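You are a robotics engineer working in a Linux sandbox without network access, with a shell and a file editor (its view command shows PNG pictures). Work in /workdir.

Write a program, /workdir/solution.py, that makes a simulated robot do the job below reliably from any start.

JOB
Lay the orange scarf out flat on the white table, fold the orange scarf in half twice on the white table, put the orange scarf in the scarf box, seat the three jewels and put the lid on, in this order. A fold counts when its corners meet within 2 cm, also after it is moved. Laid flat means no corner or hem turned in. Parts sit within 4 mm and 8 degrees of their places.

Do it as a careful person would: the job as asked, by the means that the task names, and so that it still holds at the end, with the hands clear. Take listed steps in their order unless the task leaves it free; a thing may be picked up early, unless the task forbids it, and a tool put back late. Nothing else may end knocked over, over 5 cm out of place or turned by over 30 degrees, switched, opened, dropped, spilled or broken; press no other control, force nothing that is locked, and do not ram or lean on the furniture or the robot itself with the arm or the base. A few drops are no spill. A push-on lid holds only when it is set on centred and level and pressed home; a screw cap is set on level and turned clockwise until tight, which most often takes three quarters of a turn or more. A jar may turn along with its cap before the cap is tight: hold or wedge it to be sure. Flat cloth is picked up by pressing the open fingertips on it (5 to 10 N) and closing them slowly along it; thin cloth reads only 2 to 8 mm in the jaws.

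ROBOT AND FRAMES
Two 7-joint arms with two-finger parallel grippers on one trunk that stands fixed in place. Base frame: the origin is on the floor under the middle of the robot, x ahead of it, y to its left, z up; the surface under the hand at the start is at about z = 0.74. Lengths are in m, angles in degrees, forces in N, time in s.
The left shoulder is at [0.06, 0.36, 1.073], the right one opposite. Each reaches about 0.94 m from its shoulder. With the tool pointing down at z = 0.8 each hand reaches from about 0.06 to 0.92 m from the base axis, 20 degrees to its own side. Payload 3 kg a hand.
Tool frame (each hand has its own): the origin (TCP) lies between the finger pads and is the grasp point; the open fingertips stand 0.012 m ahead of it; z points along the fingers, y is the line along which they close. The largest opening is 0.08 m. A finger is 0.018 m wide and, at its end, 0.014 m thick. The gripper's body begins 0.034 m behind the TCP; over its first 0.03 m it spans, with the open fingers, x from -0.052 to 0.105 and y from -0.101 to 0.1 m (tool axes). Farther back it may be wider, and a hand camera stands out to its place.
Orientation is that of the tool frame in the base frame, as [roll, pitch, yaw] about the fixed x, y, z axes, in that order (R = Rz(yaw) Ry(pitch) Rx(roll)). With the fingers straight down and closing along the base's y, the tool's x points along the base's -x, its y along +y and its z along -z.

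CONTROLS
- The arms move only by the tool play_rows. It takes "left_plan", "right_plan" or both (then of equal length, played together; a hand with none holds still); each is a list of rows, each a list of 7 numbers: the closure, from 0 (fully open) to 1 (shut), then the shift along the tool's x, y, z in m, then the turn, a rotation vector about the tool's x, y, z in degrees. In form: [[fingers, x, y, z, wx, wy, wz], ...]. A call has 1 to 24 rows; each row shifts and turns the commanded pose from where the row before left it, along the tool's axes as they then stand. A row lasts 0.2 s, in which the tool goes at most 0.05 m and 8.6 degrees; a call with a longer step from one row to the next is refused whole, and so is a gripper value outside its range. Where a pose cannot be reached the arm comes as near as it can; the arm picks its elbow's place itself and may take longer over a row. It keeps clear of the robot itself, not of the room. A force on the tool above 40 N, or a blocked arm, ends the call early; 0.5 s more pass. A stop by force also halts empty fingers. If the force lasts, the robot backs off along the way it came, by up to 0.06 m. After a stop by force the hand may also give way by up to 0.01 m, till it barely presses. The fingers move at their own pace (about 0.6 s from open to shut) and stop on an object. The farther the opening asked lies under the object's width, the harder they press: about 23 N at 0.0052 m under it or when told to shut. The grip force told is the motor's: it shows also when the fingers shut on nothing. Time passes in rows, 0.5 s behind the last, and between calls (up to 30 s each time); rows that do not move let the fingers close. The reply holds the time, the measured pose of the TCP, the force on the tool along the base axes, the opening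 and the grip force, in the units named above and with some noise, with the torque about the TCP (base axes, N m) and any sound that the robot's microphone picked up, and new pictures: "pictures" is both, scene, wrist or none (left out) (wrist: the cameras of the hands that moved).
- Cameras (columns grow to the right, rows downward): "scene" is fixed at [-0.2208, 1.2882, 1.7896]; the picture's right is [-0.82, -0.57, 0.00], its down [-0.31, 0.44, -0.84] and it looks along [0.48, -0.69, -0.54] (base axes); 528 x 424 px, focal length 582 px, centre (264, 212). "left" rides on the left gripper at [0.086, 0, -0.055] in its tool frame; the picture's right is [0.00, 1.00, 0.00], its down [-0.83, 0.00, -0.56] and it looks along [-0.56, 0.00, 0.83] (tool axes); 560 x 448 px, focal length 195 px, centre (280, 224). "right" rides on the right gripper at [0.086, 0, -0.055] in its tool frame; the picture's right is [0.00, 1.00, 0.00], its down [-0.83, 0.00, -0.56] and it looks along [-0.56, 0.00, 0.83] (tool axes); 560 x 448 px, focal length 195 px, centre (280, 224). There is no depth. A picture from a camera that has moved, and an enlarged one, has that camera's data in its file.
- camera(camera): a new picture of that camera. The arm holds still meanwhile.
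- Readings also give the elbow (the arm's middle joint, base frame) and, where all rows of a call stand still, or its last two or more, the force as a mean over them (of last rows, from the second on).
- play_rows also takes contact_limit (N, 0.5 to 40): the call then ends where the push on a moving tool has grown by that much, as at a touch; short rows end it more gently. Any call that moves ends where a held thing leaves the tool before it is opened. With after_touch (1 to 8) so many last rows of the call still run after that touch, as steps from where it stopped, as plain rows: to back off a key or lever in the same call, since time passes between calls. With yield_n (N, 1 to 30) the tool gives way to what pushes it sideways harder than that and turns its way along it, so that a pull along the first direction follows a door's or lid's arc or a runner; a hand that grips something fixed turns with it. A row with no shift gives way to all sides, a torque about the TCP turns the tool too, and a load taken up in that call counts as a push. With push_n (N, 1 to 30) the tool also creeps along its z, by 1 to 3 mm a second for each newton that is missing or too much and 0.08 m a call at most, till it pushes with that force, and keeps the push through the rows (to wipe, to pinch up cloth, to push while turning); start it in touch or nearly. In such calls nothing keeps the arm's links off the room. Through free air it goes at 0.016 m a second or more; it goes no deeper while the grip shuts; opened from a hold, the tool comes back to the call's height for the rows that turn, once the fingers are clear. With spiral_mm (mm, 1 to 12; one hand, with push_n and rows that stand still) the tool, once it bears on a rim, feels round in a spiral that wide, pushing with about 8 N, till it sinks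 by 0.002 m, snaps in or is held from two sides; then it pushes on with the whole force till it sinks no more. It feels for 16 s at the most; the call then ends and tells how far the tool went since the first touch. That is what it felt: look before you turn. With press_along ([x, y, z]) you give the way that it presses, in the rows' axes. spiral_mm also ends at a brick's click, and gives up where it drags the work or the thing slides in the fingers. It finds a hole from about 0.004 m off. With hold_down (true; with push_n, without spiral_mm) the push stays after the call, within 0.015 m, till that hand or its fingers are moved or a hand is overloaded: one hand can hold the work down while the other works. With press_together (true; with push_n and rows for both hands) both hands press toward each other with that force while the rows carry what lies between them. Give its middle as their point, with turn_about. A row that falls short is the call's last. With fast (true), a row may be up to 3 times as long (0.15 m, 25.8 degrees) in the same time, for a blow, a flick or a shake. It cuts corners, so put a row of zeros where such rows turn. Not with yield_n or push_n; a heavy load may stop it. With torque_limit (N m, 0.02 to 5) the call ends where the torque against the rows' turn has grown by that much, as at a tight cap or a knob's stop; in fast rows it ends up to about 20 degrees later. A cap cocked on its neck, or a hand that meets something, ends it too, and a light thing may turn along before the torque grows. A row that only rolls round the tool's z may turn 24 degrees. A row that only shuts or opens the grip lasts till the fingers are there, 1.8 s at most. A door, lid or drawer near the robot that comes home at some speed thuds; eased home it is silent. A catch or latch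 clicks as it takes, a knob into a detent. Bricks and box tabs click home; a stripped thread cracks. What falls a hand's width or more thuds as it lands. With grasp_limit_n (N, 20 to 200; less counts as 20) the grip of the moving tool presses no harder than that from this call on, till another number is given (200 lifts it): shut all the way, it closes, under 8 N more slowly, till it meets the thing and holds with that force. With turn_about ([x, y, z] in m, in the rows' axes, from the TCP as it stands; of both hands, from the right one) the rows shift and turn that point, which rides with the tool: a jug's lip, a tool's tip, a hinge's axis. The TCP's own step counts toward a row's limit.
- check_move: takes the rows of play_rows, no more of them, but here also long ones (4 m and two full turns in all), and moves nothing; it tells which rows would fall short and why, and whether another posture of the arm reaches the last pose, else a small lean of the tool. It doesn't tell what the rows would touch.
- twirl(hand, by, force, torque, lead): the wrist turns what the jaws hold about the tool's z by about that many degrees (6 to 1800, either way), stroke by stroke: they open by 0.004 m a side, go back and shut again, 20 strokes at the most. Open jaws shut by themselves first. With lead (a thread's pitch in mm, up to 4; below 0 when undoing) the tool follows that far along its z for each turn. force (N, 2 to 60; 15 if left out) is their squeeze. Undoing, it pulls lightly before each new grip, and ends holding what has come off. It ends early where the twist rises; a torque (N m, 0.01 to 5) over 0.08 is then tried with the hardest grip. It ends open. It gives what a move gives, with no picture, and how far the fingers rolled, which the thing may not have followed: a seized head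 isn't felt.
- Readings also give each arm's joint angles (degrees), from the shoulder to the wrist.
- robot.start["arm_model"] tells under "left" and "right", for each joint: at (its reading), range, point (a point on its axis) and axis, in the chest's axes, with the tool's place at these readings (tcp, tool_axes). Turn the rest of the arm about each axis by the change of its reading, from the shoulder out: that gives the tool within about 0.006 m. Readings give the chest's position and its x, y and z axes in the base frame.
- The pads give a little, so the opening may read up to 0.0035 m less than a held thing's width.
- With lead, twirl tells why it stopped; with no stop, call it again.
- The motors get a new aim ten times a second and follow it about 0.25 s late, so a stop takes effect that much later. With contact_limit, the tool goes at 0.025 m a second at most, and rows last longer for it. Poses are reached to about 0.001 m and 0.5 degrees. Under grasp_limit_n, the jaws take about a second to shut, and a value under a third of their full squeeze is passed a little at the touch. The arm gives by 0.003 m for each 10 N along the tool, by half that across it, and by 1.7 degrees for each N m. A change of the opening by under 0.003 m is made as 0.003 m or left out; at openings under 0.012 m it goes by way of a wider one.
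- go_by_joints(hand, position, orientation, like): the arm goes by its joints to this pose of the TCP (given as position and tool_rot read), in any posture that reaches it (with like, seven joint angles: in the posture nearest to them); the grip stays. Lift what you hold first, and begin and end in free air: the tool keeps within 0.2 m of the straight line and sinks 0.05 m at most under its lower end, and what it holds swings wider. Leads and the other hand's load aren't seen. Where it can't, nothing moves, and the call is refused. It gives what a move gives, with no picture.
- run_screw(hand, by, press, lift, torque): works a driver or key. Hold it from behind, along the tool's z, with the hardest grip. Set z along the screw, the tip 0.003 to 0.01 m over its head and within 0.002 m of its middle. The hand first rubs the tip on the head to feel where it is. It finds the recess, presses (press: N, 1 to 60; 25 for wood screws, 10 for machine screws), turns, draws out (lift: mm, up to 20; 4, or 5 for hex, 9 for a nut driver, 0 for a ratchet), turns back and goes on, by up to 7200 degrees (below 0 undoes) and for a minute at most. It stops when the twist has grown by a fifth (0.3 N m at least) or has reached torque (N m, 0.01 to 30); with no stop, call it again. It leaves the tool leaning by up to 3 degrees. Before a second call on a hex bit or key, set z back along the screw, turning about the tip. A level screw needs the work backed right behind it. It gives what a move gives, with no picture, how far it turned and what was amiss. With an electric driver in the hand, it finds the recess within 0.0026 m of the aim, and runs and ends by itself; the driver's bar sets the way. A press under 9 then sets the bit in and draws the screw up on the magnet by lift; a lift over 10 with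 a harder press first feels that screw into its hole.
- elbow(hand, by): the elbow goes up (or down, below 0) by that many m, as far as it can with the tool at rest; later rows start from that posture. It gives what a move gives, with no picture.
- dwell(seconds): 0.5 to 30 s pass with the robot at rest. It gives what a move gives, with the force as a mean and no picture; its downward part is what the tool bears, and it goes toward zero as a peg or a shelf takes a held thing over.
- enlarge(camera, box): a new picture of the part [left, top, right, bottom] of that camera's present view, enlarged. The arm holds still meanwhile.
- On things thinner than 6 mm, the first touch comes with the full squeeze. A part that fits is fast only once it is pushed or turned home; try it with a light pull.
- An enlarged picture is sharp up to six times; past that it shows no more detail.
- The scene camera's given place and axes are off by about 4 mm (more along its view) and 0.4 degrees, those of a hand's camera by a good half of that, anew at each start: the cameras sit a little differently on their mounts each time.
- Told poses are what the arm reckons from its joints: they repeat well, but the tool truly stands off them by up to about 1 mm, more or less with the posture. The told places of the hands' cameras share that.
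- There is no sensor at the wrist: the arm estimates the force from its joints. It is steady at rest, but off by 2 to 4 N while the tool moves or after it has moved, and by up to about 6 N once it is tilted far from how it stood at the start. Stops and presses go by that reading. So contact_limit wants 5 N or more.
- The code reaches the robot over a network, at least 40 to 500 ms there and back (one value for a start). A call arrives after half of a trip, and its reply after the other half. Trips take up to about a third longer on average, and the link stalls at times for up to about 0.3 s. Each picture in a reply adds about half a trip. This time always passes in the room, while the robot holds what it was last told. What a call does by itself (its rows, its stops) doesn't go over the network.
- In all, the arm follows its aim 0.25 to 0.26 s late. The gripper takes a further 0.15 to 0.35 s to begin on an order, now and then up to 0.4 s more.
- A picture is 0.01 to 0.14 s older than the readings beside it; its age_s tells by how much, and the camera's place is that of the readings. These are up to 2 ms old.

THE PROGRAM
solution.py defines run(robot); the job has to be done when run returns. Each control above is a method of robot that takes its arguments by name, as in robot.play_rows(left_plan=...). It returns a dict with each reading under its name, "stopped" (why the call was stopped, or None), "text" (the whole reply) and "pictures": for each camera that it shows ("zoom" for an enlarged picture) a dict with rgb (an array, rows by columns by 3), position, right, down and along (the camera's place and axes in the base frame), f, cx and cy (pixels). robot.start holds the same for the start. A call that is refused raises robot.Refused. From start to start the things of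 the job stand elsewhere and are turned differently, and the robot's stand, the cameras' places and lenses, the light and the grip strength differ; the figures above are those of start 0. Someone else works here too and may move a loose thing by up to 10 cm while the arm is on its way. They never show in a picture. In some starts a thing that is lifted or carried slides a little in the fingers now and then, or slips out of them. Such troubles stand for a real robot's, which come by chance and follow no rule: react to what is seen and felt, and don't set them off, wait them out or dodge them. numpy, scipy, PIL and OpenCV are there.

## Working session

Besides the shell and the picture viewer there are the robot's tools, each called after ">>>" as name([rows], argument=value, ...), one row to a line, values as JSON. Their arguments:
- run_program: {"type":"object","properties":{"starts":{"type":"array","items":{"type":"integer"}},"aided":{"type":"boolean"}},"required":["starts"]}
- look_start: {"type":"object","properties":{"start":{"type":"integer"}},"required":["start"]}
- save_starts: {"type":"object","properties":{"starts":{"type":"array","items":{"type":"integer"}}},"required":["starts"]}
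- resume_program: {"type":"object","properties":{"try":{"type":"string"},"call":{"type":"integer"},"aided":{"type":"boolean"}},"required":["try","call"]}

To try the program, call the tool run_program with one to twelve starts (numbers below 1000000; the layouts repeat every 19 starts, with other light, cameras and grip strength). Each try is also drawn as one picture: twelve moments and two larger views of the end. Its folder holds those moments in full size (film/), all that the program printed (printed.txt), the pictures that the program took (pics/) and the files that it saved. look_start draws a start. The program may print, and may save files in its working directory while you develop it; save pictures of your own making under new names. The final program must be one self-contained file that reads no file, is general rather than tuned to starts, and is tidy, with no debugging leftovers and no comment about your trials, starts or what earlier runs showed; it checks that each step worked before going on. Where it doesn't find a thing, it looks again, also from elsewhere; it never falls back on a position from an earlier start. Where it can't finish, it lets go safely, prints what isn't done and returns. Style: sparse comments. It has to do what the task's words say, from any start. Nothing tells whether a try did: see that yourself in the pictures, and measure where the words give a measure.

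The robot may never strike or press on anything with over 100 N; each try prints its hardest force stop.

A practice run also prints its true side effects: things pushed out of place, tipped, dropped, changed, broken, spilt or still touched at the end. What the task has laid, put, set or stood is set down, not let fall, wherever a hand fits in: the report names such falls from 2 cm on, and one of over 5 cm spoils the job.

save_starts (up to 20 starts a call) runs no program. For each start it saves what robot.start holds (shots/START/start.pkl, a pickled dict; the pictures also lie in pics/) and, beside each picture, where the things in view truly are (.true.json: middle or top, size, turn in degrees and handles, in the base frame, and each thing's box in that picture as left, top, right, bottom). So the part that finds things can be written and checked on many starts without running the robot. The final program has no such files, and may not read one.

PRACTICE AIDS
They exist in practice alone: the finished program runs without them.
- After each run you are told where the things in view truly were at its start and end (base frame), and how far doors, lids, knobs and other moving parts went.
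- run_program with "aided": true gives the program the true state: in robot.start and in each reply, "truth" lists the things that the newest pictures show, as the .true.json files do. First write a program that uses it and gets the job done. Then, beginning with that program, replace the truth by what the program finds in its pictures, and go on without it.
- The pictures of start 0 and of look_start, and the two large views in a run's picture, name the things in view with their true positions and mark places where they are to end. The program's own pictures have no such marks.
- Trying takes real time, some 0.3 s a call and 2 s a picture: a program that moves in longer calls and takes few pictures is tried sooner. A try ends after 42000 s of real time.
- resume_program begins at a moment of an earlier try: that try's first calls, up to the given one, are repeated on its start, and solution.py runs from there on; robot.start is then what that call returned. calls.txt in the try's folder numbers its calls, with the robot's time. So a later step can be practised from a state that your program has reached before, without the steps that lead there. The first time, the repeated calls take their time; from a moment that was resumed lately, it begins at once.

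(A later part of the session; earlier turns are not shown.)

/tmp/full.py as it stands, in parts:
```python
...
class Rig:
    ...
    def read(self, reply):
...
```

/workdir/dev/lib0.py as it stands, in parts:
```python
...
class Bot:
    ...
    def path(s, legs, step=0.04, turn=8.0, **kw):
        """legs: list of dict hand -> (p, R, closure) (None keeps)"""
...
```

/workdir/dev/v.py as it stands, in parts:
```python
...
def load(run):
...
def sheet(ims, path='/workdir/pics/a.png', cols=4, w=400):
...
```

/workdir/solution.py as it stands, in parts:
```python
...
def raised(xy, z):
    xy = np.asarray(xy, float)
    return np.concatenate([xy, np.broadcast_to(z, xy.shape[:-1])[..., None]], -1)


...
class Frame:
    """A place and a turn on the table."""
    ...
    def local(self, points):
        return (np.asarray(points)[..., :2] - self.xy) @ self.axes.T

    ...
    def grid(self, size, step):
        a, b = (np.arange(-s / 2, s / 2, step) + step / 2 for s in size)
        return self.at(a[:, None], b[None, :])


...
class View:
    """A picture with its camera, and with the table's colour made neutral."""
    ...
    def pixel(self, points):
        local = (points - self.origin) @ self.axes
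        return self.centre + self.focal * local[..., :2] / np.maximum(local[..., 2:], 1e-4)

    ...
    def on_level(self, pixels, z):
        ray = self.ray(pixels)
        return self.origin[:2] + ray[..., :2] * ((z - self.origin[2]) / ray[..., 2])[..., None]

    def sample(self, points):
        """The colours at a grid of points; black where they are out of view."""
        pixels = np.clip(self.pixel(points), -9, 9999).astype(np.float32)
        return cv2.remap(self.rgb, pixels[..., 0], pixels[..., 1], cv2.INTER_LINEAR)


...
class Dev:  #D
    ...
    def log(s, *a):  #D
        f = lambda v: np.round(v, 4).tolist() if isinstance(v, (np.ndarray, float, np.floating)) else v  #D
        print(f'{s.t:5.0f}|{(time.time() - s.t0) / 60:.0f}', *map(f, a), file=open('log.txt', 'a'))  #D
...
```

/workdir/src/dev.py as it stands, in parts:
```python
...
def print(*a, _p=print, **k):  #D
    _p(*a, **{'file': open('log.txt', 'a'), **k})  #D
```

```bash
cd /workdir && ls; ls dev; cat dev/s.py | head -40; cat dev/tag.py; cat dev/corn.py
```

```text
__pycache__
build.sh
dev
exp
old
pics
runs
shots
solution.py
src
start0
ap2.py
ap3.py
ap4.py
ap5.py
apex.py
c1.py
c2.py
cc.py
cor.py
corn.py
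cub.py
dev4.py
e1.py
e10.py
e2.py
e3.py
e4.py
e5.py
e6.py
e7.py
e8.py
e9.py
f1.py
feas.py
flat.py
floor.py
ik.py
ik2.py
ik3.py
init.py
lay.py
lay2.py
lg.sh
lib0.py
lib1.py
m1.py
mock.py
mont.py
oh.py
oo.py
pin.py
pk.py
rect.py
rib.py
rib2.py
rounds.py
s.py
t1.py
t2.py
t3.py
t4.py
t5.py
t6.py
t7.py
t8.py
tag.py
top.py
v.py
v1.py
v2.py
v3.py
v4.py
v5.py
vis.py
wh.py
# s.py run starts(comma|all) regex [width] [maxtrouble]: compact log
import sys,re,glob
run,starts,pat=sys.argv[1:4]; W=int(sys.argv[4]) if len(sys.argv)>4 else 130; MT=int(sys.argv[5]) if len(sys.argv)>5 else 3
ds=sorted(glob.glob(f'/workdir/runs/{run}_start*'),key=lambda d:int(d.split('start')[-1]))
for d in ds:
    k=d.split('start')[-1]
    if starts!='all' and k not in starts.split(','): continue
    print('==',k); n=0; last=None
    for l in open(d+'/log.txt'):
        l=l.strip(); n+='TROUBLE' in l
        if n>MT: print('...'); break
        if not re.search(pat,l): continue
        if 'K' not in pat[-1:]: l=re.sub(r' T \[\[.*\]\] ',' ',l)
        l=re.sub(r'(?<![0-9])0\.(\d)',r'.\1',l).replace(', ',',').replace("'",'').replace('"','')
        for a,b in (('out of reach,approached as far as the arm can','OOR'),(' (1 is at the shoulder)',''),('; the commanded pose is now the measured one',''),('   TEXT ',''),('run,fold_and_pack,',''),(' (the readings are from after the stop)',''),('the force on the tool passed its limit at','force'),('left','L'),('right','R')): l=l.replace(a,b)
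        key=re.sub(r'[\d.]','',l)[:22]
        if 'OOR' in l and key==last: continue
        last=key; print(l[:W])
# tag.py run starts regex [offset,offset] : the pictures taken just before log lines that match
import sys,re,glob
sys.path[:0]=['/workdir/dev']; from v import load,sheet
run,starts,pat=sys.argv[1:4]; kw=dict(a.split('=') for a in sys.argv[4:]); offs=[int(o) for o in kw.pop('o','0').split(',')]; top=int(kw.pop('n',99)); ims=[]
for d in sorted(glob.glob(f'/workdir/runs/{run}_start*'),key=lambda d:int(d.split('start')[-1])):
    k=d.split('start')[-1]
    if starts!='all' and k not in starts.split(','): continue
    P=load(d.split('/')[-1]); n=0
    for l in open(d+'/log.txt'):
        if re.search(pat,l) and n<top:
            n+=1; t=float(l.split('|')[0]); i=max(j for j,p in enumerate(P) if p['t']<=t+.6)
            ims+=[(P[i+o]['pic']['rgb'],f"{k}:{i+o} {P[i+o]['tag']} {P[i+o]['t']:.0f}") for o in offs if i+o<len(P)]
sheet(ims,**{k:int(v) for k,v in kw.items()})
# corn.py run start:t,... : the four corners enlarged (near-left, near-right, far-right, far-left)
import sys,numpy as np,cv2
sys.path[:0]=['/workdir/dev','/workdir']; from v import load,sheet
import solution as S
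run=sys.argv[1]; ims=[]; which=[int(i) for i in (sys.argv[3] if len(sys.argv)>3 else '0123')]
for a in sys.argv[2].split(','):
    k,t=a.split(':'); p=[p for p in load(f'{run}_start{k}') if p['t']<=float(t)+.6][-1]
    v=S.View(p['pic'],p['white'],p['mount']); c=np.array(p['truth']['orange scarf']['own_corners'])
    for i in which:
        key=S.Sheet.CORNERS[i]; q=c[np.argmax((c[:,:2]-c[:,:2].mean(0))@key)]; F=S.Frame(q[:2]-.025*np.array(key)); g=F.grid((.096,.12),.0004)
        im=np.clip(v.sample(S.raised(g,.742)),0,255).astype(np.uint8).copy(); u=(F.local(q)+(.048,.06))/.0004
        cv2.circle(im,(int(u[1]),int(u[0])),4,(0,0,255),1); ims.append((im,f'{a} {i} z{q[2]}'))
sheet(ims,cols=int(sys.argv[4]) if len(sys.argv)>4 else 6,w=300)
```

```bash
cd /workdir && for s in 127 128 131 134 135 136 137 138; do python3 dev/s.py 047 $s 'far|placed|scooped|point|hung|in |packed|watch' 150 | tail -22 | grep -E "watch|placed|scooped|hung| in |packed|==" | sed -E 's/\[\[.*\]\]//' | cut -c1-150 | tail -12; done
```

```text
456|41 watch .509 sides [357,172,348,178] miss [5,3,2,0] 0 .5 d [4,5,345,346,350,351]
479|44 watch .505 sides [176,356,173,345] miss [0,3,4,3] 0 .5 d [4,4,343,345,347,349]
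501|45 scooped -.005 2 [.0027,.0024] .5 d [4,5,341,344,344,347]
512|48 placed  .25 d [3,3,34,35,36,36]
525|50 watch .26 sides [180,174,179,175] miss [1,3,0,4] 3 .25 d [3,4,4,7,8,8]
534|50 watch .26 sides [180,174,179,175] miss [2,4,0,4] 2 .25 d [3,3,4,7,8,8]
551|52 watch .262 sides [175,181,177,179] miss [3,1,3,1] 45 .26 d [4,6,7,7,9,12]
568|53 scooped -.005 4 [.0035] .25 d [1,4,5,5,5,7]
577|55 hung [21,30,-22,87,31,42,-129] .09 d [1,5,5,5,6,7]
582|56 in [.6346,.3896,.7934] .24 d [2,5,5,5,7,8]
591|56 packed 32127 0 [-.1065,-.1225] [.0835,.0805] [174,179,179,177] [1,1,1,7] .26 d [4,7,7,7,8,11]
598|57 packed 32172 0 [-.1065,-.1215] [.0835,.0805] [175,179,179,177] [2,2,1,7] .26 d [5,6,7,8,8,11]
509|45 watch .262 sides [178,177,178,181] miss [5,1,2,3] 2 .26 d [2,7,7,7,8,8]
517|46 watch .262 sides [178,177,178,180] miss [5,1,1,3] 2 .26 d [2,7,7,7,8,8]
532|49 watch .263 sides [179,179,177,179] miss [3,3,1,1] 43 .27 d [7,7,7,8,10,13]
547|50 scooped -.005 4 [.0037] .26 d [2,2,3,5,7,8]
556|51 hung [36,21,-40,105,0,34,-56] .09 d [2,4,4,4,5,8]
561|53 in [.5812,.2809,.7922] .23 d [1,3,4,5,5,7]
571|53 packed 29901 0 [-.1005,-.1285] [.0875,.0585] [170,177,182,161] [1,2,1,4] .25 d [7,7,7,9,9,13]
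578|54 packed 30246 0 [-.1005,-.1285] [.0865,.0575] [171,176,182,163] [1,3,1,4] .25 d [4,7,7,8,9,12]
626|56 [stopped in row 8 (R hand): the held thing L the tool]
Trying again: stopped in row 8 (R hand): the held thing L the tool.
626|56 TROUBLE stopped in row 8 (R hand): the held thing L the tool [run,seat,bring_to_L,move,set_down,carry,play] {L: [.36,.599,1.05,-.299,.3,.2],R: 
718|63 [the L tool went since the first touch: [-.001,.0031,-.007],stopped in row 3 (L hand): it sank and bears again,or is held from two sides]
589|63 placed  .25 d [1,12,28,29,36,37]
605|64 watch .26 sides [178,182,178,174] miss [0,5,3,4] 3 .26 d [1,6,7,7,9,10]
615|65 watch .261 sides [178,181,178,174] miss [1,4,3,5] 3 .26 d [1,6,6,6,9,10]
631|67 watch .262 sides [175,181,182,177] miss [4,2,5,4] 43 .26 d [5,6,8,10,11,11]
645|68 scooped -.005 4 [.0039] .26 d [3,4,5,8,8,11]
654|69 hung [0,35,9,77,4,41,-112] .09 d [2,5,5,8,8,10]
659|70 in [.668,.3324,.7928] .23 d [3,5,5,7,8,10]
668|71 packed 29910 0 [-.0905,-.1185] [.0895,.0565] [166,179,175,169] [2,2,7,7] .25 d [8,8,12,15,17,23]
674|71 packed 29945 0 [-.0905,-.1185] [.0895,.0565] [167,179,175,169] [1,2,7,7] .25 d [8,9,12,12,15,22]
696|73 [the L tool went since the first touch: [.0008,-.0011,-.0096],stopped in row 3 (L hand): it sank and bears again,or is held from two sides]
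728|76 [the L tool went since the first touch: [-.0022,-.0014,-.0068],stopped in row 3 (L hand): it sank and bears again,or is held from two sides]
789|80 [the L tool went since the first touch: [-.0019,.0012,-.0068],stopped in row 3 (L hand): it sank and bears again,or is held from two sides]
486|45 watch .516 sides [177,359,176,350] miss [3,2,0,3] 0 .51 d [7,10,342,346,349,353]
505|46 scooped -.005 2 [.0025,.0027] .51 d [7,10,341,345,347,351]
515|49 placed  .25 d [5,10,27,29,35,37]
526|50 watch .257 sides [184,171,179,171] miss [0,2,0,6] 0 .25 d [4,5,6,7,7,8]
534|50 watch .258 sides [183,173,180,171] miss [0,2,1,7] 0 .25 d [4,5,6,7,7,8]
549|52 watch .262 sides [174,184,179,177] miss [5,0,3,3] 41 .25 d [4,6,7,10,11,11]
563|53 scooped -.005 4 [.0042] .25 d [3,4,6,6,6,8]
572|55 hung [16,24,-25,97,-6,37,-52] .1 d [2,4,5,5,6,7]
577|56 in [.6184,.3282,.7921] .23 d [2,5,5,6,6,7]
583|56 packed 31402 0 [-.0945,-.1305] [.0995,.0525] [171,175,186,175] [11,3,0,6] .25 d [4,10,10,11,12,18]
590|57 packed 31496 0 [-.0935,-.1295] [.1015,.0505] [172,171,190,174] [9,2,0,7] .25 d [5,8,9,10,12,15]
693|63 [the L tool went since the first touch: [-.0015,-.0012,-.0069],stopped in row 3 (L hand): it sank and bears again,or is held from two sides]
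878|95 watch .261 sides [181,176,175,177] miss [2,2,1,2] 3 .26 d [5,5,6,22,22,24]
887|96 watch .262 sides [181,176,176,178] miss [1,2,0,3] 3 .26 d [4,6,6,18,18,20]
905|98 watch .263 sides [178,181,177,177] miss [3,1,4,0] 44 .26 d [5,7,7,18,18,22]
922|99 scooped -.005 4 [.0061] .26 d [3,5,7,8,10,12]
932|100 hung [13,29,-15,89,9,35,-91] .1 d [3,4,6,6,7,10]
938|101 in [.6244,.351,.7926] .24 d [3,4,6,6,7,11]
945|102 packed 32003 0 [-.1005,-.1135] [.0855,.0695] [177,178,180,177] [6,4,0,2] .26 d [5,5,5,18,20,23]
953|102 packed 31994 0 [-.1005,-.1135] [.0855,.0695] [175,178,181,177] [6,4,0,2] .26 d [5,5,6,18,20,23]
1063|106 [stopped in row 4 (R hand): the held thing L the tool]
Trying again: stopped in row 4 (R hand): the held thing L the tool.
1063|106 TROUBLE stopped in row 4 (R hand): the held thing L the tool [run,seat,bring_to_L,move,take_jewel,grip,play] {L: [.362,.601,1.05,-.2,.0,-.2],
1140|110 [the L tool went since the first touch: [.003,-.0003,-.0071],stopped in row 3 (L hand): it sank and bears again,or is held from two sides]
488|41 watch .51 sides [358,174,351,176] miss [6,2,3,0] 2 .5 d [6,9,341,343,348,350]
519|45 watch .509 sides [174,358,176,346] miss [0,4,0,4] 0 .5 d [5,16,338,338,352,352]
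542|46 scooped -.005 2 [.0024,.0025] .5 d [5,12,339,340,348,349]
555|49 placed  .25 d [6,10,31,33,35,39]
570|50 watch .255 sides [178,178,178,169] miss [1,3,1,5] 1 .26 d [4,4,5,12,13,15]
579|51 watch .255 sides [178,178,178,170] miss [1,4,0,5] 1 .26 d [4,4,5,12,13,15]
596|53 watch .258 sides [174,178,179,178] miss [4,1,5,3] 42 .26 d [4,8,9,14,15,18]
614|54 scooped -.005 4 [.004] .25 d [3,4,5,7,8,10]
624|56 hung [12,28,-24,91,0,37,-65] .1 d [2,3,4,6,8,8]
630|57 in [.6301,.3787,.7927] .24 d [2,3,3,6,8,9]
638|58 packed 32575 0 [-.0835,-.1155] [.0995,.0825] [179,177,189,177] [7,3,1,2] .26 d [2,5,5,16,19,19]
647|58 packed 32323 0 [-.0835,-.1155] [.0995,.0825] [177,176,188,177] [7,2,1,2] .26 d [2,5,6,16,18,18]
== 137
73|3 watch .259 sides [284,150,208,126] miss [23,32,24,7] 7 .21 d [68,81,106,110,113,151]
214|22 watch .302 sides [440,186,174,137] miss [7,54,2,0] -1 .3 d [55,176,212,221,267,419]
258|24 watch .305 sides [439,186,173,137] miss [6,49,1,0] -3 .31 d [55,180,212,224,267,421]
272|26 [stopped in row 13 (L hand): the held thing L the tool]
317|31 watch .16 sides [163,122,120,170] miss [29,19,17,17] 45 .15 d [55,60,73,89,91,101]
885|111 watch .513 sides [175,352,179,346] miss [4,2,4,1] -1 .5 d [3,4,345,346,348,349]
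906|112 scooped -.005 2 [.0021,.0024] .5 d [3,4,343,345,347,349]
916|114 placed  .26 d [1,4,33,33,35,36]
928|115 watch .261 sides [179,176,177,177] miss [1,2,4,5] 2 .26 d [3,4,4,4,6,8]
935|115 watch .261 sides [179,176,178,177] miss [1,2,4,4] 2 .26 d [1,2,3,4,6,7]
951|117 watch .262 sides [176,183,178,177] miss [5,1,4,5] 43 .26 d [5,7,8,8,11,13]
965|118 scooped -.005 4 [.0061] .26 d [2,3,3,4,4,4]
974|119 hung [18,32,-22,84,32,43,-131] .09 d [1,3,3,5,5,6]
979|121 in [.6459,.4136,.7924] .23 d [1,3,3,5,5,6]
988|121 packed 31672 0 [-.0945,-.1315] [.0955,.0515] [169,179,183,181] [0,5,3,16] .25 d [2,5,7,8,11,16]
994|122 packed 31760 0 [-.0945,-.1325] [.0955,.0515] [169,179,184,182] [0,4,2,16] .25 d [3,5,6,8,10,15]
1074|127 [the L tool went since the first touch: [-.0023,-.0011,-.0066],stopped in row 3 (L hand): it sank and bears again,or is held from two sides]
```

```bash
cd /workdir && cat dev/v.py; cat > dev/boxc.py <<'EOF'
# boxc.py run starts regex: the stack of corners enlarged at the log lines that match, true corners marked
import sys,re,glob,numpy as np,cv2
sys.path[:0]=['/workdir/dev','/workdir']; from v import load,sheet
import solution as S
run,starts,pat=sys.argv[1:4]; kw=dict(a.split('=') for a in sys.argv[4:]); ims=[]
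last=int(kw.pop('last',9))
for d in sorted(glob.glob(f'/workdir/runs/{run}_start*'),key=lambda d:int(d.split('start')[-1])):
    k=d.split('start')[-1]
    if starts!='all' and k not in starts.split(','): continue
    P=load(d.split('/')[-1]); L=[l for l in open(d+'/log.txt') if re.search(pat,l)][-last:]
    for l in L:
        t=float(l.split('|')[0]); p=[p for p in P if p['t']<=t+.6][-1]
        v=S.View(p['pic'],p['white'],p['mount']); c=np.array(p['truth']['orange scarf']['own_corners'])
        F=S.Frame(c[:,:2].mean(0)); g=F.grid((.11,.11),.0003)
        im=np.clip(v.sample(S.raised(g,np.median(c[:,2]))),0,255).astype(np.uint8).copy()
        for q in c:
            u=(F.local(v.on_level(v.pixel(q),np.median(c[:,2])))+.055)/.0003
            cv2.circle(im,(int(u[1]),int(u[0])),3,(0,0,255),1); cv2.putText(im,str(int(round((q[2]-.74)*1000))),(int(u[1])+4,int(u[0])),0,.4,(0,0,200),1)
        ims.append((im,f'{k}:{t:.0f}'))
sheet(ims,**{k:int(v) for k,v in kw.items()})
EOF
python3 dev/boxc.py 047 all 'packed' cols=4 w=366
```

```text
import sys, pickle, glob, numpy as np, cv2
def load(run):
    out=[]
    try: f=open(f'/workdir/runs/{run}/log.pkl','rb')
    except FileNotFoundError: return out
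    while True:
        try: out.append(pickle.load(f))
        except Exception: break
        if out[-1]['pic']['rgb'].ndim<3: out[-1]['pic']['rgb']=cv2.imdecode(out[-1]['pic']['rgb'],1)
    return out
def sheet(ims, path='/workdir/pics/a.png', cols=4, w=400):
    tiles=[]
    for im,txt in ims:
        im=np.ascontiguousarray(np.clip(im,0,255).astype(np.uint8))
        s=min(w/im.shape[1], w*0.8/im.shape[0]); im=cv2.resize(im,(int(im.shape[1]*s),int(im.shape[0]*s)),interpolation=cv2.INTER_AREA)
        t=np.zeros((int(w*0.8),w,3),np.uint8); t[:im.shape[0],:im.shape[1]]=im
        cv2.putText(t,txt,(3,14),0,0.45,(0,0,0),3); cv2.putText(t,txt,(3,14),0,0.45,(0,255,0),1); tiles.append(t)
    cols=min(cols,len(tiles))
    while len(tiles)%cols: tiles.append(np.zeros_like(tiles[0]))
    cv2.imwrite(path,np.vstack([np.hstack(tiles[i:i+cols]) for i in range(0,len(tiles),cols)])[...,::-1])
if __name__=='__main__':
    # usage: v.py [cols=4] [w=400] run:idx,idx | run:tag | run (list)
    ims=[];kw={}
    for a in sys.argv[1:]:
        if '=' in a: k,v=a.split('='); kw[k]=int(v) if v.isdigit() else v; continue
        run,_,sel=a.partition(':')
        r,s=run.split('_'); P=load(f'{r}_start{s}')
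        if not sel: print(run,' '.join(f"{i}:{p['tag']}@{p['t']:.0f}" for i,p in enumerate(P))); continue
        for x in sel.split(','):
            if x.lstrip('-').isdigit(): idx=[int(x)%len(P)]
            elif '..' in x: a0,b0=x.split('..'); idx=range(int(a0),min(int(b0)+1,len(P)))
            else: idx=[i for i,p in enumerate(P) if p['tag']==x]
            ims+=[(P[i]['pic']['rgb'],f"{s}:{i} {P[i]['tag']} {P[i]['hand'][0]} {P[i]['t']:.0f}") for i in idx]
    if ims: sheet(ims,**kw)
```

View /workdir/pics/a.png

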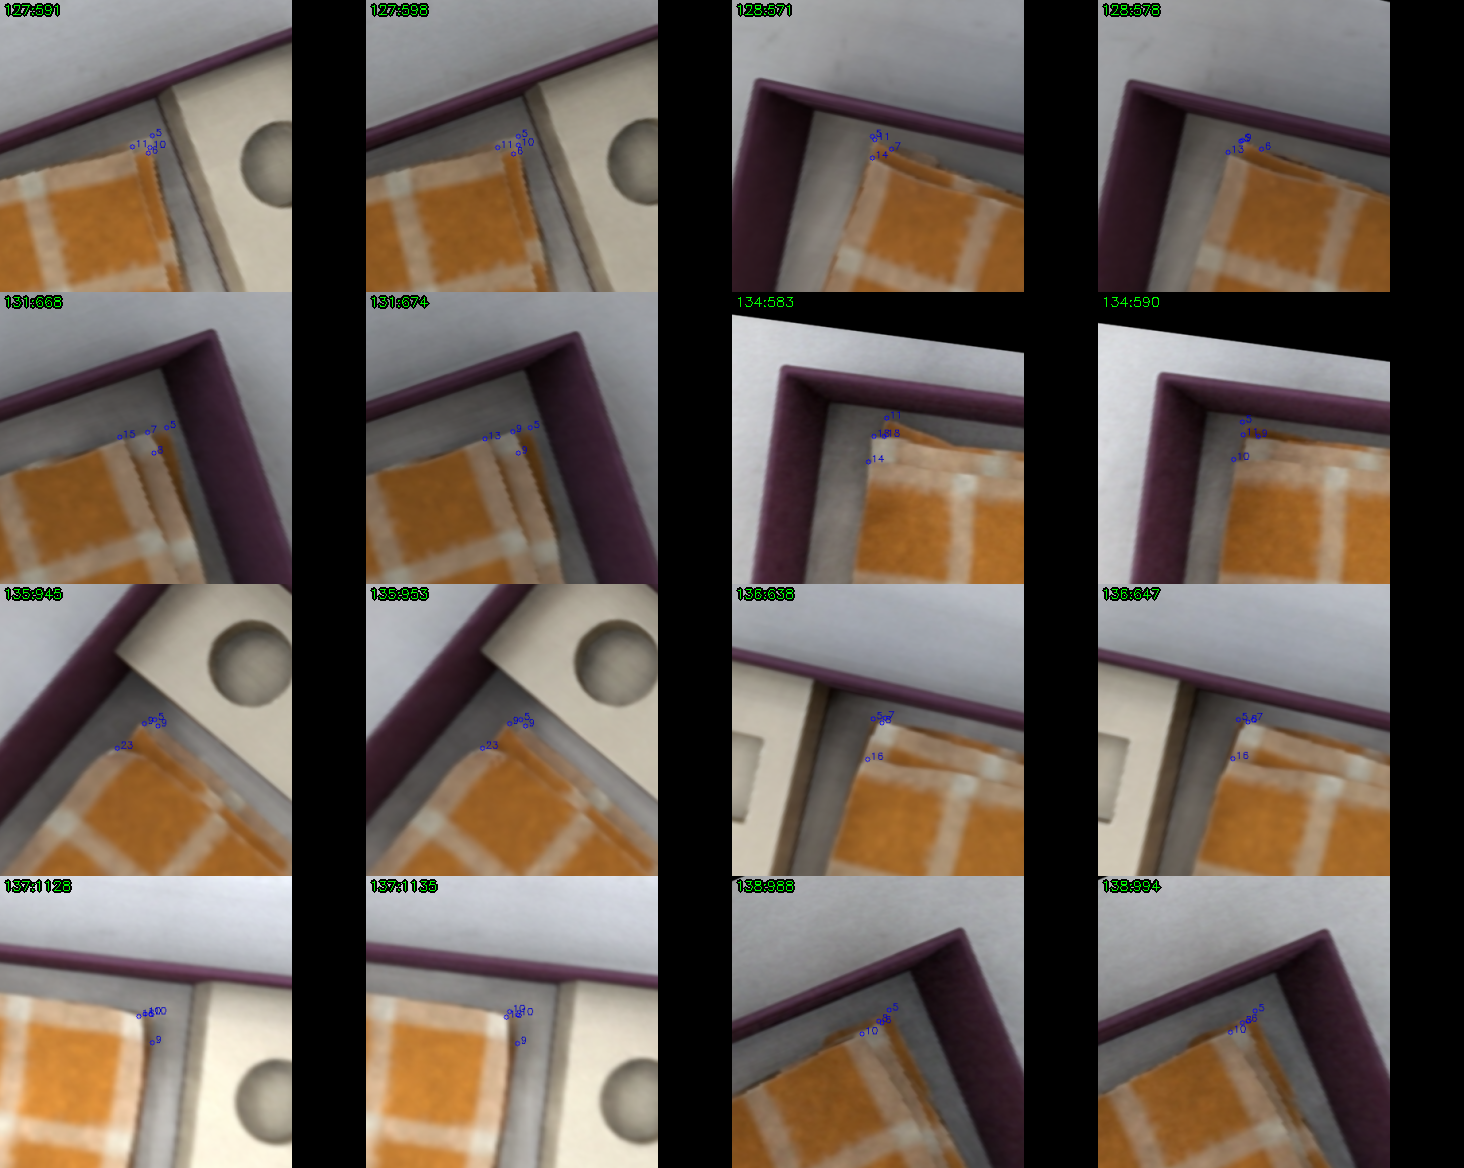

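```bash
cd /workdir && cat > dev/lay4.py <<'EOF'
# lay4.py runs: corner offsets (mm) of layers 2,3,4(top) from layer 1, along the second (u) and first (v) fold
import sys,re,glob,numpy as np
def C(l):
    m=re.search(r' T (\[\[.*?\]\])',l); return np.array(eval(m.group(1))) if m else None
R={}
for run in sys.argv[1].split(','):
  for d in sorted(glob.glob(f'/workdir/runs/{run}_start*'),key=lambda d:int(d.split('start')[-1])):
    try: L=open(d+'/log.txt').read().split('\n')
    except FileNotFoundError: continue
    w=[i for i,l in enumerate(L) if ' way ' in l]
    if not w: continue
    i=w[-1]; way=float(L[i].split(' way ')[1].split()[0])
    pk=[l for l in L[i:] if ' packed ' in l and C(l) is not None]
    if not pk: continue
    pl=[j for j in range(i) if ' placed ' in L[j]]
    flat=[C(l) for l in L[:pl[-2]] if ' watch ' in l][-1]; m=flat[:,:2].mean(0)
    order=[int(np.argmax((flat[:,:2]-m)@k)) for k in ((1,-1),(-1,-1),(-1,1),(1,1))]
    ws=[l for l in L[pl[-1]:i] if ' watch ' in l]
    def off(c,diag):
        a=np.radians(diag-45); A=np.array([[np.cos(a),np.sin(a)],[-np.sin(a),np.cos(a)]]); p=c[order][:,:2]@A.T*1000; return p[1:]-p[0]
    st={'fold2':off(C(ws[0]),45),'wiped':off(C(ws[1]),45),'box':off(C(pk[0]),way),'end':off(C(pk[-1]),way)}
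    print(d.split('/')[-1].replace('start',''),*[f"{k} "+'/'.join(f'{u:.0f},{v:.0f}' for u,v in o) for k,o in st.items()],sep=' | ')
    for k,o in st.items(): R.setdefault(k,[]).append(o)
for k,o in R.items(): print(k,'mean',np.mean(o,0).round(1).tolist(),'sd',np.std(o,0).round(1).tolist())
EOF
ls runs | sed 's/_start.*//' | uniq -c | tail -8 | tr '\n' ' '; echo; python3 dev/lay4.py 044,045,046,047
```

```text
     12 040      12 041       1 042       1 043       1 044       1 045       1 046      12 047 
047_127 | fold2 -2,-3/0,0/-7,2 | wiped -2,-3/0,0/-7,2 | box -4,-6/-4,-4/-10,-2 | end -4,-6/-2,-3/-10,-2
047_128 | fold2 -2,-7/2,0/-3,-2 | wiped -2,-7/2,0/-3,-2 | box -3,-9/-1,-3/-8,-5 | end -1,-8/0,-2/-5,1
047_131 | fold2 -7,-6/1,1/-5,0 | wiped -7,-6/1,1/-5,0 | box -9,-8/-8,1/-21,2 | end -9,-8/-8,1/-21,2
047_134 | fold2 -3,-5/3,-1/-5,-1 | wiped -3,-5/3,-1/-5,-1 | box -8,-2/-8,2/-18,4 | end -5,-8/-6,-3/-15,0
047_135 | fold2 2,-4/1,1/-17,-10 | wiped 2,-4/1,2/-11,-3 | box -1,-3/-3,1/-16,-2 | end -0,-4/-3,1/-16,-2
047_136 | fold2 1,-5/4,-1/-9,-3 | wiped 1,-5/4,-1/-9,-3 | box 1,-5/-1,-4/-16,-4 | end 1,-6/-0,-4/-15,-3
047_137 | fold2 4,-12/5,-2/2,-1 | wiped 4,-12/5,-2/2,-1 | box 2,-11/-2,-0/-6,-2 | end 1,-11/-3,1/-6,-2
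047_138 | fold2 -4,-2/-1,1/-6,-2 | wiped -3,-2/-1,0/-6,-3 | box -5,-4/-7,-3/-15,-5 | end -4,-3/-7,-2/-14,-4
fold2 mean [[-1.4, -5.5], [1.9, -0.1], [-6.2, -2.1]] sd [[3.3, 2.9], [1.9, 1.1], [5.1, 3.3]]
wiped mean [[-1.2, -5.5], [1.9, -0.1], [-5.5, -1.4]] sd [[3.2, 2.9], [1.9, 1.2], [3.7, 1.7]]
box mean [[-3.3, -5.9], [-4.3, -1.4], [-13.7, -1.5]] sd [[3.7, 2.8], [2.8, 2.3], [4.9, 2.9]]
end mean [[-2.7, -6.6], [-3.7, -1.5], [-12.6, -1.2]] sd [[3.3, 2.4], [3.0, 1.9], [4.9, 1.9]]
```

```bash
cd /workdir && cat dev/rounds.py | head -30; python3 dev/rounds.py 047 | cut -c1-170
```

```text
import sys,re,glob,numpy as np
for d in sorted(glob.glob(f'/workdir/runs/{sys.argv[1]}_start*'),key=lambda d:int(d.split('start')[-1])):
    k=d.split('start')[-1]; out=None
    for l in open(d+'/log.txt'):
        t=l.split('|')[0].strip(); D=lambda:eval(l.split(' d ')[-1])
        if ' tip ' in l: out=f'{k}@{t}'; n=0
        if out is None: continue
        if ' pinched ' in l: out+=' p%s%.0f'%(re.search(r"'(\w)",l)[1],1e4*float(re.search(r"': ([\d.e-]+)",l)[1]))
        if ' trail ' in l: out+=' tr%.2f'%float(re.search(r'\] [-\d.]+ ([\d.]+) T',l)[1])
        if ' hem ' in l: out+=' h'+l.split()[2]
        if ' taut ' in l: n+=1; out+=' T%.0f'%(1e3*float(l.split()[4]))
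        if ' apex ' in l: m=re.search(r'\] ([-\d.]+) ([\d.]+) ([-\d.]+) ([\d.]+) T',l); out+=' ap%.0f/%.2f/s%d'%(1e3*float(m[2]),float(m[4]),D()[0])
        if 'TROUBLE' in l: print(out,'=>',l.split('TROUBLE')[1][:40]); out=None
        elif ' watch ' in l: print(out,'=>',l.split()[2],D()[0]); out=None
127@63 pl20 tr0.24 h-1 pr22 T439 ap262/0.28/s168 pl19 T222 => 0.915 280
128@86 pl24 tr0.28 h1 pr22 T362 ap325/0.30/s134 pl25 T290 => 0.872 188
129@92 pl20 tr0.29 h1 pr46 T281 ap202/0.30/s47 pr799 =>  the second corner was not pinched ['run
129@221 pl20 tr0.18 h-1 pr23 T439 ap249/0.32/s15 pl40 ap246/0.31/s11 pl40 ap247/0.29/s8 pl23 T202 => 0.412 32
129@355 pl23 tr0.19 h1 pr23 T437 ap257/0.26/s99 pl20 T246 => 0.79 261
129@833 pl23 tr0.22 h1 pr30 T438 ap225/0.28/s154 pl20 T291 => 0.845 178
129@1357 pl26 tr0.28 h1 =>  a hand did not reach its pose ['run', '
130@86 pl29 =>  a hand did not reach its pose ['run', '
130@179 pl26 tr0.30 h-1 pr21 T392 =>  the scarf slipped from the fingers ['ru
130@282 pl91 =>  the pinch is too thick to be safe ['run
130@316 pl83 =>  the pinch is too thick to be safe ['run
130@358 pl21 tr0.23 h-1 pr36 T386 ap235/0.35/s20 pl44 ap236/0.35/s22 pl21 T192 => 0.695 208
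130@494 pl21 tr0.27 h-1 pr21 T440 ap264/0.28/s109 pl21 T291 => 0.771 144
130@601 pl18 tr0.27 h-1 pr23 T440 ap289/0.36/s35 pl31 T288 => 0.455 33
130@711 pl18 tr0.28 h-1 pr21 T439 ap266/0.31/s45 pl21 T229 => 0.816 238
131@87 pl31 tr0.28 h-1 pr15 T354 ap264/0.37/s34 pl32 T238 => 0.433 37
131@223 pl25 tr0.20 h-1 pr29 T404 ap249/0.29/s41 pl20 T204 => 0.742 166
132@127 pl22 tr0.24 h-1 pr22 T437 ap278/0.33/s90 pl25 T290 => 0.828 180
132@665 pl35 tr0.30 h-1 pr0 tr0.39 h-1 pr0 tr0.30 h-1 pr0 tr0.32 hthe pr35 hthe =>  the trailing hem was not pinched ['run'
132@814 pl25 tr0.31 h1 pr20 T303 ap321/0.33/s15 pl22 T290 => 0.491 11
132@924 pl30 tr0.29 h1 pr27 T317 ap311/0.42/s5 pl25 T289 => 0.446 14
132@1041 pl27 tr0.35 h-1 pr18 T304 ap248/0.29/s39 pl20 T218 => 0.771 245
132@1153 pl18 tr0.29 tr0.29 h-1 pr18 T440 ap294/0.31/s29 pl30 T258 => 0.468 17
133@96 pl30 tr0.19 h-1 pr30 T304 ap249/0.30/s45 pl104 ap258/0.28/s54 pl19 T232 => 0.725 145
133@257 pl24 tr0.16 h-1 pr29 T438 ap238/0.36/s62 pl22 T291 => 0.773 166
133@766 pl29 tr0.35 h1 pr16 T215 ap171/0.31/s46 pr800 =>  the second corner was not pinched ['run
133@864 pl27 tr0.34 h-1 pr22 T399 ap297/0.26/s56 pl19 T289 => 0.795 163
133@980 pl26 tr0.26 h-1 pr22 T439 ap276/0.33/s131 pl22 T290 => 0.812 155
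134@76 pl25 tr0.22 h-1 pr24 T410 ap280/0.31/s24 pl22 T290 => 0.874 202
135@101 pl96 =>  the pinch is too thick to be safe ['run
135@148 pl35 tr0.24 h-1 pr20 T365 ap305/0.31/s116 pl113 ap314/0.31/s117 pl23 T291 => 0.754 101
135@316 pl20 tr0.32 h1 pr23 T440 ap306/0.36/s73 pl20 T290 => 0.832 183
135@420 pl26 tr0.21 h1 pr20 T440 ap307/0.36/s66 pl26 T290 => 0.915 225
136@126 pl19 tr0.21 h-1 pr19 T418 ap292/0.29/s44 pl24 T290 => 0.906 214
137@73 pl34 tr0.26 h-1 pr22 T411 ap189/0.29/s55 pr801 =>  the second corner was not pinched ['run
137@214 pl106 =>  the pinch is too thick to be safe ['run
137@258 pl34 =>  a hand did not reach its pose ['run', '
137@317 pl87 =>  the pinch is too thick to be safe ['run
137@365 pl25 tr0.41 h-1 pr84 T329 ap216/0.31/s72 pl20 T190 => 0.748 215
137@487 pl28 tr0.33 h1 pr20 T350 ap347/0.31/s134 pl22 T289 => 0.701 96
137@606 pl17 tr0.30 h-1 pr22 T439 ap294/0.33/s62 pl22 T290 => 0.825 147
138@86 pl22 tr0.25 h-1 pr19 T438 ap253/0.29/s158 pl22 T217 => 0.811 266
138@223 pl25 tr0.28 h-1 pr19 T387 ap264/0.26/s14 pl25 T222 => 0.415 16
138@324 pl19 tr0.23 h-1 pr18 T240 ap316/0.30/s8 pl29 T289 => 0.384 35
138@428 pl29 tr0.26 h1 pr24 T234 ap330/0.26/s40 pl25 T290 => 0.504 130
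138@522 pl24 tr0.25 h1 pr21 T434 ap295/0.36/s110 pl19 T290 => 0.899 222
```

```bash
cd /workdir && for s in 130 137 129; do grep -B4 "TROUBLE a hand did not" runs/047_start$s/log.txt | cut -c1-330 | grep -v "^--" | sed -E 's/ T \[\[.*//' ; done; grep -B8 "TROUBLE the scarf slipped" runs/047_start130/log.txt | cut -c1-250 | sed -E 's/ T \[\[.*//'; cat dev/mock.py | head -60
```

```text
  121|8 grip lid 0.0229 [0.754, -0.3607, 0.7766, -44.401, 0.3, -0.2] ([0.754, -0.361, 0.761], -44.0, 0)
  134|10 set down lid [0.7515, -0.465]
  145|12    TEXT ['left hand out of reach, approached as far as the arm can: row 6 (row 6: the arm would meet the other arm; short by 0.009 m and 0.0 degrees)']
Trying again: a hand did not reach its pose.
  145|12 TROUBLE a hand did not reach its pose ['run', 'fold_and_pack', 'lay_flat', 'open_out', 'take_trailing_hem', 'haul', 'play'] {'left': [0.37, -0.206, 1.144, -49.9, 0.0, -0.2], 'right': [0.359, -0.598, 1.049, -0.3, 0.1, 0.1]} {'left': 0.0029, 'right': 0.0801}
  272|26    TEXT ['stopped in row 13 (left hand): the held thing left the tool; the commanded pose is now the measured one']
  275|26 pinched {'left': 0.0034}
  283|27    TEXT ['left hand out of reach, approached as far as the arm can: row 3 (row 3: the arm would meet the other arm; short by 0.004 m and 0.0 degrees)']
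Trying again: a hand did not reach its pose.
  283|27 TROUBLE a hand did not reach its pose ['run', 'fold_and_pack', 'lay_flat', 'open_out', 'take_trailing_hem', 'haul', 'play'] {'left': [0.324, -0.142, 1.25, -49.699, -0.2, -0.2], 'right': [0.36, -0.6, 1.05, -0.0, -0.2, 0.1]} {'left': 0.0034, 'right': 0.0801}
 1390|159 trail [0.6465, 0.1297] 60.125 0.2776
 1390|159 hem 1 104.2645 [[46, 44, 43, 40], [55, 53, 49, 50]] [0.6438, 0.193]
 1394|160    TEXT ['right hand out of reach, approached as far as the arm can: row 9 (row 9: the arm would meet the other arm; short by 0.029 m and 1.0 degrees)']
Trying again: a hand did not reach its pose.
 1394|160 TROUBLE a hand did not reach its pose ['run', 'fold_and_pack', 'lay_flat', 'open_out', 'take_trailing_hem', 'pinch', 'play'] {'left': [0.734, 0.256, 0.852, -50.375, 13.581, -11.576], 'right': [0.632, 0.168, 0.853, 13.131, 6.514, 3.776]} {'left': 0.0026, 'right': 0.0436}
  204|18 survey 0.4205 [0.684, -0.0125] box [0.6641, 0.2989] 211.5566 ([0.665, 0.299, 0.763], -148.0, 0) lid [0.7523, -0.4637] -89.7238 ([0.752, -0.464, 0.761], 90.0, 0) {'square brooch': [0.496, 0.54], 'round brooch': [0.509, -0.43]}
  210|19 swing right [-77, -47, 82, 90, 47, 95, 7] [1, -13, 1, 137, 0, 56, 2]
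  226|21 trail [0.633, -0.0947] 41.0763 0.3009
  226|21 hem -1 -10.561 [[73, 72, 72, 65], [39, 32, 28, 25]] [0.6963, -0.0933]
  241|24 pinched {'right': 0.0021}
  248|25    TEXT ['stopped in row 18 (right hand): the held thing left the tool; the commanded pose is now the measured one']
  248|25 taut 0.3095 0.44 0.3923 {'left': 0.0029, 'right': 0.0005}
Trying again: the scarf slipped from the fingers.
  254|26 TROUBLE the scarf slipped from the fingers ['run', 'fold_and_pack', 'lay_flat', 'open_out', 'lay_triangle', 'haul'] {'left': [0.481, 0.102, 0.78, -0.1, -0.1, 0.0], 'right': [0.48, -0.29, 0.78, 108.6, 0.0, -0.2]} {'left': 0.0026, 'right': 0.0
"""Kinematic dry run: catches Python errors, refused rows and poses out of reach."""
import sys, json, glob, numpy as np
sys.path.insert(0,'/workdir')
import solution as S
from scipy.spatial.transform import Rotation as R
class Robot:
    class Refused(Exception): pass
    def __init__(s):
        s.p={'left':np.array([.53,.3,1.03]),'right':np.array([.59,-.27,1.05])}; s.R={h:R.from_euler('xyz',[180,0,180],degrees=True) for h in s.p}
        s.w={h:.08 for h in s.p}; s.t=0; s.thing=.002; s.start=s.reply(); s.worst={}
    def reply(s,stopped=None):
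        r={'clock':s.t,'stopped':stopped,'text':''}
        for h in s.p: r.update({h+'_position':s.p[h].copy(),h+'_tool_rot':s.R[h].as_euler('xyz',degrees=True),h+'_grip_width':s.w[h],h+'_joint angles':[-S.SIDE[h]*S.heading(s.p[h][:2]-S.shoulder(h))]+[0]*6})
        return r
    def go_by_joints(s,hand,position,orientation,like):
        s.p[hand]=np.array(position); s.R[hand]=R.from_euler('xyz',orientation,degrees=True); return s.reply()
    def play_rows(s,**k):
        fr=[f for f in __import__('traceback').extract_stack() if 'solution' in f.filename]
        names=[f.name for f in fr if f.name not in('send','play','go','haul','run','<module>')]
        n=max(len(k.get(h+'_plan',[])) for h in s.p); assert 1<=n<=24
        for i in range(n):
            for h in s.p:
                if h+'_plan' not in k: continue
                row=np.array(k[h+'_plan'][i]); assert np.linalg.norm(row[1:4])<=.05 and np.linalg.norm(row[4:])<=8.6,(names,row)
                s.p[h]=s.p[h]+s.R[h].apply(row[1:4]); s.R[h]=s.R[h]*R.from_rotvec(row[4:],degrees=True)
                s.w[h]=max((1-row[0])*.08, s.thing if row[0]>.99 else 0)
                f=s.R[h].as_matrix()[:,2]; w=s.p[h]-.21*f-np.array([.06,.36*S.SIDE[h],1.073]); L=np.hypot(w@f,np.linalg.norm(np.cross(w,f))-.088)
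                if L>.712: s.worst[names[-1]+h[0]]=round(max(L,s.worst.get(names[-1]+h[0],0)),3)
            s.t+=.2
            B=np.array([[x,y,z] for x in np.linspace(-.052,.105,7) for y in np.linspace(-.1,.1,9) for z in (-.034,-.064)])
            P={h:s.p[h]+s.R[h].apply(B) for h in s.p}
            dd=np.linalg.norm(P['left'][:,None]-P['right'][None],axis=-1).min()
            if dd<.03: s.worst['GAP '+names[-1]]=round(min(dd,s.worst.get('GAP '+names[-1],1)),3)
            if k.get('contact_limit') and names[-1]=='lower' and i==n-2: return s.reply('touch')
            if k.get('contact_limit') and names[-1]=='stretch' and i==n-4: return s.reply('touch')
        s.t+=1
        return s.reply()
for k in map(int,sys.argv[1:]):
    T={}
    for f in glob.glob(f'/workdir/shots/{k}/pics/*.true.json'):
        for x in json.load(open(f))['things']: T[x['name']]=x
    ro=Robot(); rig=S.Rig(ro); b=S.Bench(rig); sc=S.Scarf(rig,b); S.D.start=k; F=S.Frame
    c=T['white table']['top']; b.table=F(c); b.edge=c[0]-.264
    b.box=F(T['scarf box']['centre'],T['scarf box']['yaw']); b.lid=F(T['scarf box lid']['centre'],T['scarf box lid']['yaw'])
    b.jewels={n:np.array(T[m]['centre'][:2]) for n,m in (('ring','scarf ring'),('round brooch',)*2,('square brooch',)*2)}
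    rig.look=lambda *a,**k:type('V',(),{'sample':lambda s,p:np.zeros(p.shape)+(200,130,50)})(); b.survey=lambda *a:None; S.table_border=lambda *a:0
    b.choose_work_area(); y=b.work.xy[1]; e=b.edge
    S.fit_cuboid=lambda v,f,*a:f
    def close(hand,name,xy): rig.travel(hand,xy,.87,0); ro.thing=S.WIDTH[name]; return F(xy,10)
    b.close_look=close; b.lid_in_hand=lambda:(0,0)
    tl=S.Bench.take_lid
    def take_lid(hand): ro.thing=.025; tl(b,hand)
    b.take_lid=take_lid
    rect=lambda x,yy,sx,sy,a=0:F((x,yy),a).grid((sx,sy),.001).reshape(-1,2)
    tri=rect(e-.01,y,.35,.35,45); tri=tri[tri[:,0]>e+.0]
    near=rect(e+.21,y,.35,.35); near=near[((near-(e+.21,y))@(1,-1)<.28)&((near-(e+.21,y))@(-1,1)<.335)&((near-(e+.21,y))@(-1,-1)<.335)]
    y2=y-np.clip(y,-.11,.11); y3=y-np.clip(y,-.07,.07)
    st={'p':rect(.63,y,.13,.27,10)}
    def after(name,*outs):
        f=getattr(sc,name); outs=list(outs)
```

```bash
cd /workdir && cat > dev/flatq.py <<'EOF'
# flatq.py runs: at the flat state accepted for folding, how far each true corner is pulled in (mm) and lifted
import sys,re,glob,numpy as np
from scipy.optimize import least_squares
def C(l):
    m=re.search(r' T (\[\[.*?\]\])',l); return np.array(eval(m.group(1))) if m else None
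K=np.array(((-1,1),(-1,-1),(1,-1),(1,1)))
for run in sys.argv[1].split(','):
  for d in sorted(glob.glob(f'/workdir/runs/{run}_start*'),key=lambda d:int(d.split('start')[-1])):
    L=open(d+'/log.txt').read().split('\n'); ws=[i for i,l in enumerate(L) if ' watch ' in l and C(l) is not None]
    for i,l in enumerate(L):
        if ' top ' not in l: continue
        w=[L[j] for j in ws if j<i][-2]
        if float(w.split()[2])<.8: continue
        c=C(w); c=c[[int(np.argmax((c[:,:2]-c[:,:2].mean(0))@k)) for k in K]]
        def f(v):
            R=np.array([[np.cos(v[2]),np.sin(v[2])],[-np.sin(v[2]),np.cos(v[2])]]); return ((c[:,:2]-v[:2])@R.T-.175*K)*K
        r=f(least_squares(lambda v:f(v).ravel(),[*c[:,:2].mean(0),0],loss='cauchy',f_scale=.002).x)*1000
        print(d.split('/')[-1].replace('start',''),w.split('|')[0],re.search(r'miss \S.*?\]',w)[0],'true',' '.join(f'{a:.0f},{b:.0f},z{(z-.74)*1000:.0f}' for (a,b),z in zip(r,c[:,2])),w.split(']] ')[-1].split()[0])
EOF
python3 dev/flatq.py 047; grep -c . runs/047_start135/calls.txt; grep -n "true\|lies" runs/047_start135/*.txt | grep -v log.txt | head -5 | cut -c1-300; ls runs/047_start135
```

```text
047_127   375 miss [0, 1, 7, 0] true 7,3,z3 -1,-1,z2 1,1,z1 -2,-1,z4 0.98
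047_128   360 miss [0, 2, 6, 0] true 2,2,z1 -1,-0,z6 4,5,z1 -0,-4,z3 1.0
047_129   576 miss [1, 2, 4, 1] true 0,8,z7 -2,-9,z11 -0,0,z1 -6,-7,z2 0.93
047_129  1115 miss [0, 1, 6, 0] true 4,3,z4 0,0,z7 5,2,z1 0,0,z4 0.99
047_131   456 miss [3, 0, 1, 0] true 13,-0,z1 0,-2,z11 3,0,z1 -11,-0,z8 0.98
047_132   421 miss [4, 2, 0, 0] true -0,1,z3 -16,1,z7 17,0,z1 -3,-16,z11 0.95
047_133   521 miss [0, 5, 2, 14] true 1,1,z7 -1,-1,z11 0,2,z3 -9,-11,z1 0.98
047_133  1285 miss [1, 1, 6, 3] true -0,-0,z15 -1,-6,z13 -0,-1,z3 -7,-3,z4 0.97
047_134   386 miss [4, 2, 8, 0] true 1,2,z6 -1,-1,z1 3,3,z1 -1,-1,z3 0.98
047_135   708 miss [0, 1, 11, 11] true 1,5,z1 -1,-1,z1 1,1,z1 -13,-14,z1 0.98
047_136   401 miss [4, 0, 8, 1] true -0,1,z1 1,1,z1 2,-1,z1 -13,-2,z2 0.97
047_137   904 miss [0, 0, 3, 6] true 4,-1,z3 -2,-4,z8 -2,-2,z11 1,-2,z1 0.97
047_138   788 miss [0, 2, 1, 1] true 12,-0,z2 0,-1,z15 2,-0,z2 -12,-2,z10 0.99
502
calls.txt
film
film.png
log.pkl
log.txt
pics
printed.txt
solution.py
```

```bash
cd /workdir && cat > dev/moved.py <<'EOF'
import sys,glob,pickle,numpy as np
for run in sys.argv[1].split(','):
  for d in sorted(glob.glob(f'/workdir/runs/{run}_start*'),key=lambda d:int(d.split('start')[-1])):
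    try: f=open(d+'/log.pkl','rb')
    except FileNotFoundError: continue
    last={}; out=[]; prev=None
    while True:
        try: p=pickle.load(f)
        except Exception: break
        for n,t in p['truth'].items():
            if 'centre' not in t or n in('orange scarf','white table'): continue
            c=np.array(t['centre'])
            if n in last and np.linalg.norm(c[:2]-last[n][:2])>.02 and abs(c[2]-last[n][2])<.002 and np.linalg.norm(c[:2]-last[n][:2])<.11:
                out.append(f"{n}@{prev['t']:.0f}-{p['t']:.0f} {prev['tag']}>{p['tag']} {np.linalg.norm(c[:2]-last[n][:2])*1000:.0f}")
            last[n]=c
        prev=p
    if out: print(d.split('/')[-1],out)
EOF
python3 dev/moved.py 038,039,040,041,047 | cut -c1-260
```

```text
039_start88 ['scarf box lid@109-129 measure>close_look 35', 'scarf ring@129-140 close_look>survey 81']
039_start89 ['scarf box lid@89-120 measure>outline 49']
040_start87 ['scarf box lid@111-145 measure>outline 42']
040_start93 ['scarf box lid@131-159 measure>outline 54']
040_start96 ['scarf box lid@148-181 measure>outline 43']
040_start97 ['scarf box lid@108-123 measure>survey 75']
040_start101 ['round brooch@76-97 close_look>survey 51']
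040_start106 ['scarf box lid@104-134 measure>outline 55']
047_start127 ['scarf box lid@92-128 measure>outline 46']
047_start130 ['scarf box lid@115-173 measure>survey 104']
047_start131 ['scarf box lid@117-149 measure>outline 53']
047_start132 ['square brooch@98-119 close_look>survey 92']
047_start133 ['scarf box lid@129-164 measure>outline 66']
047_start134 ['scarf box lid@108-140 measure>outline 41', 'scarf box lid@708-724 measure>survey 67']
047_start135 ['scarf ring@49-67 close_look>survey 68', 'scarf box lid@182-218 measure>outline 85']
047_start138 ['square brooch@1089-1103 close_look>survey 92']
```

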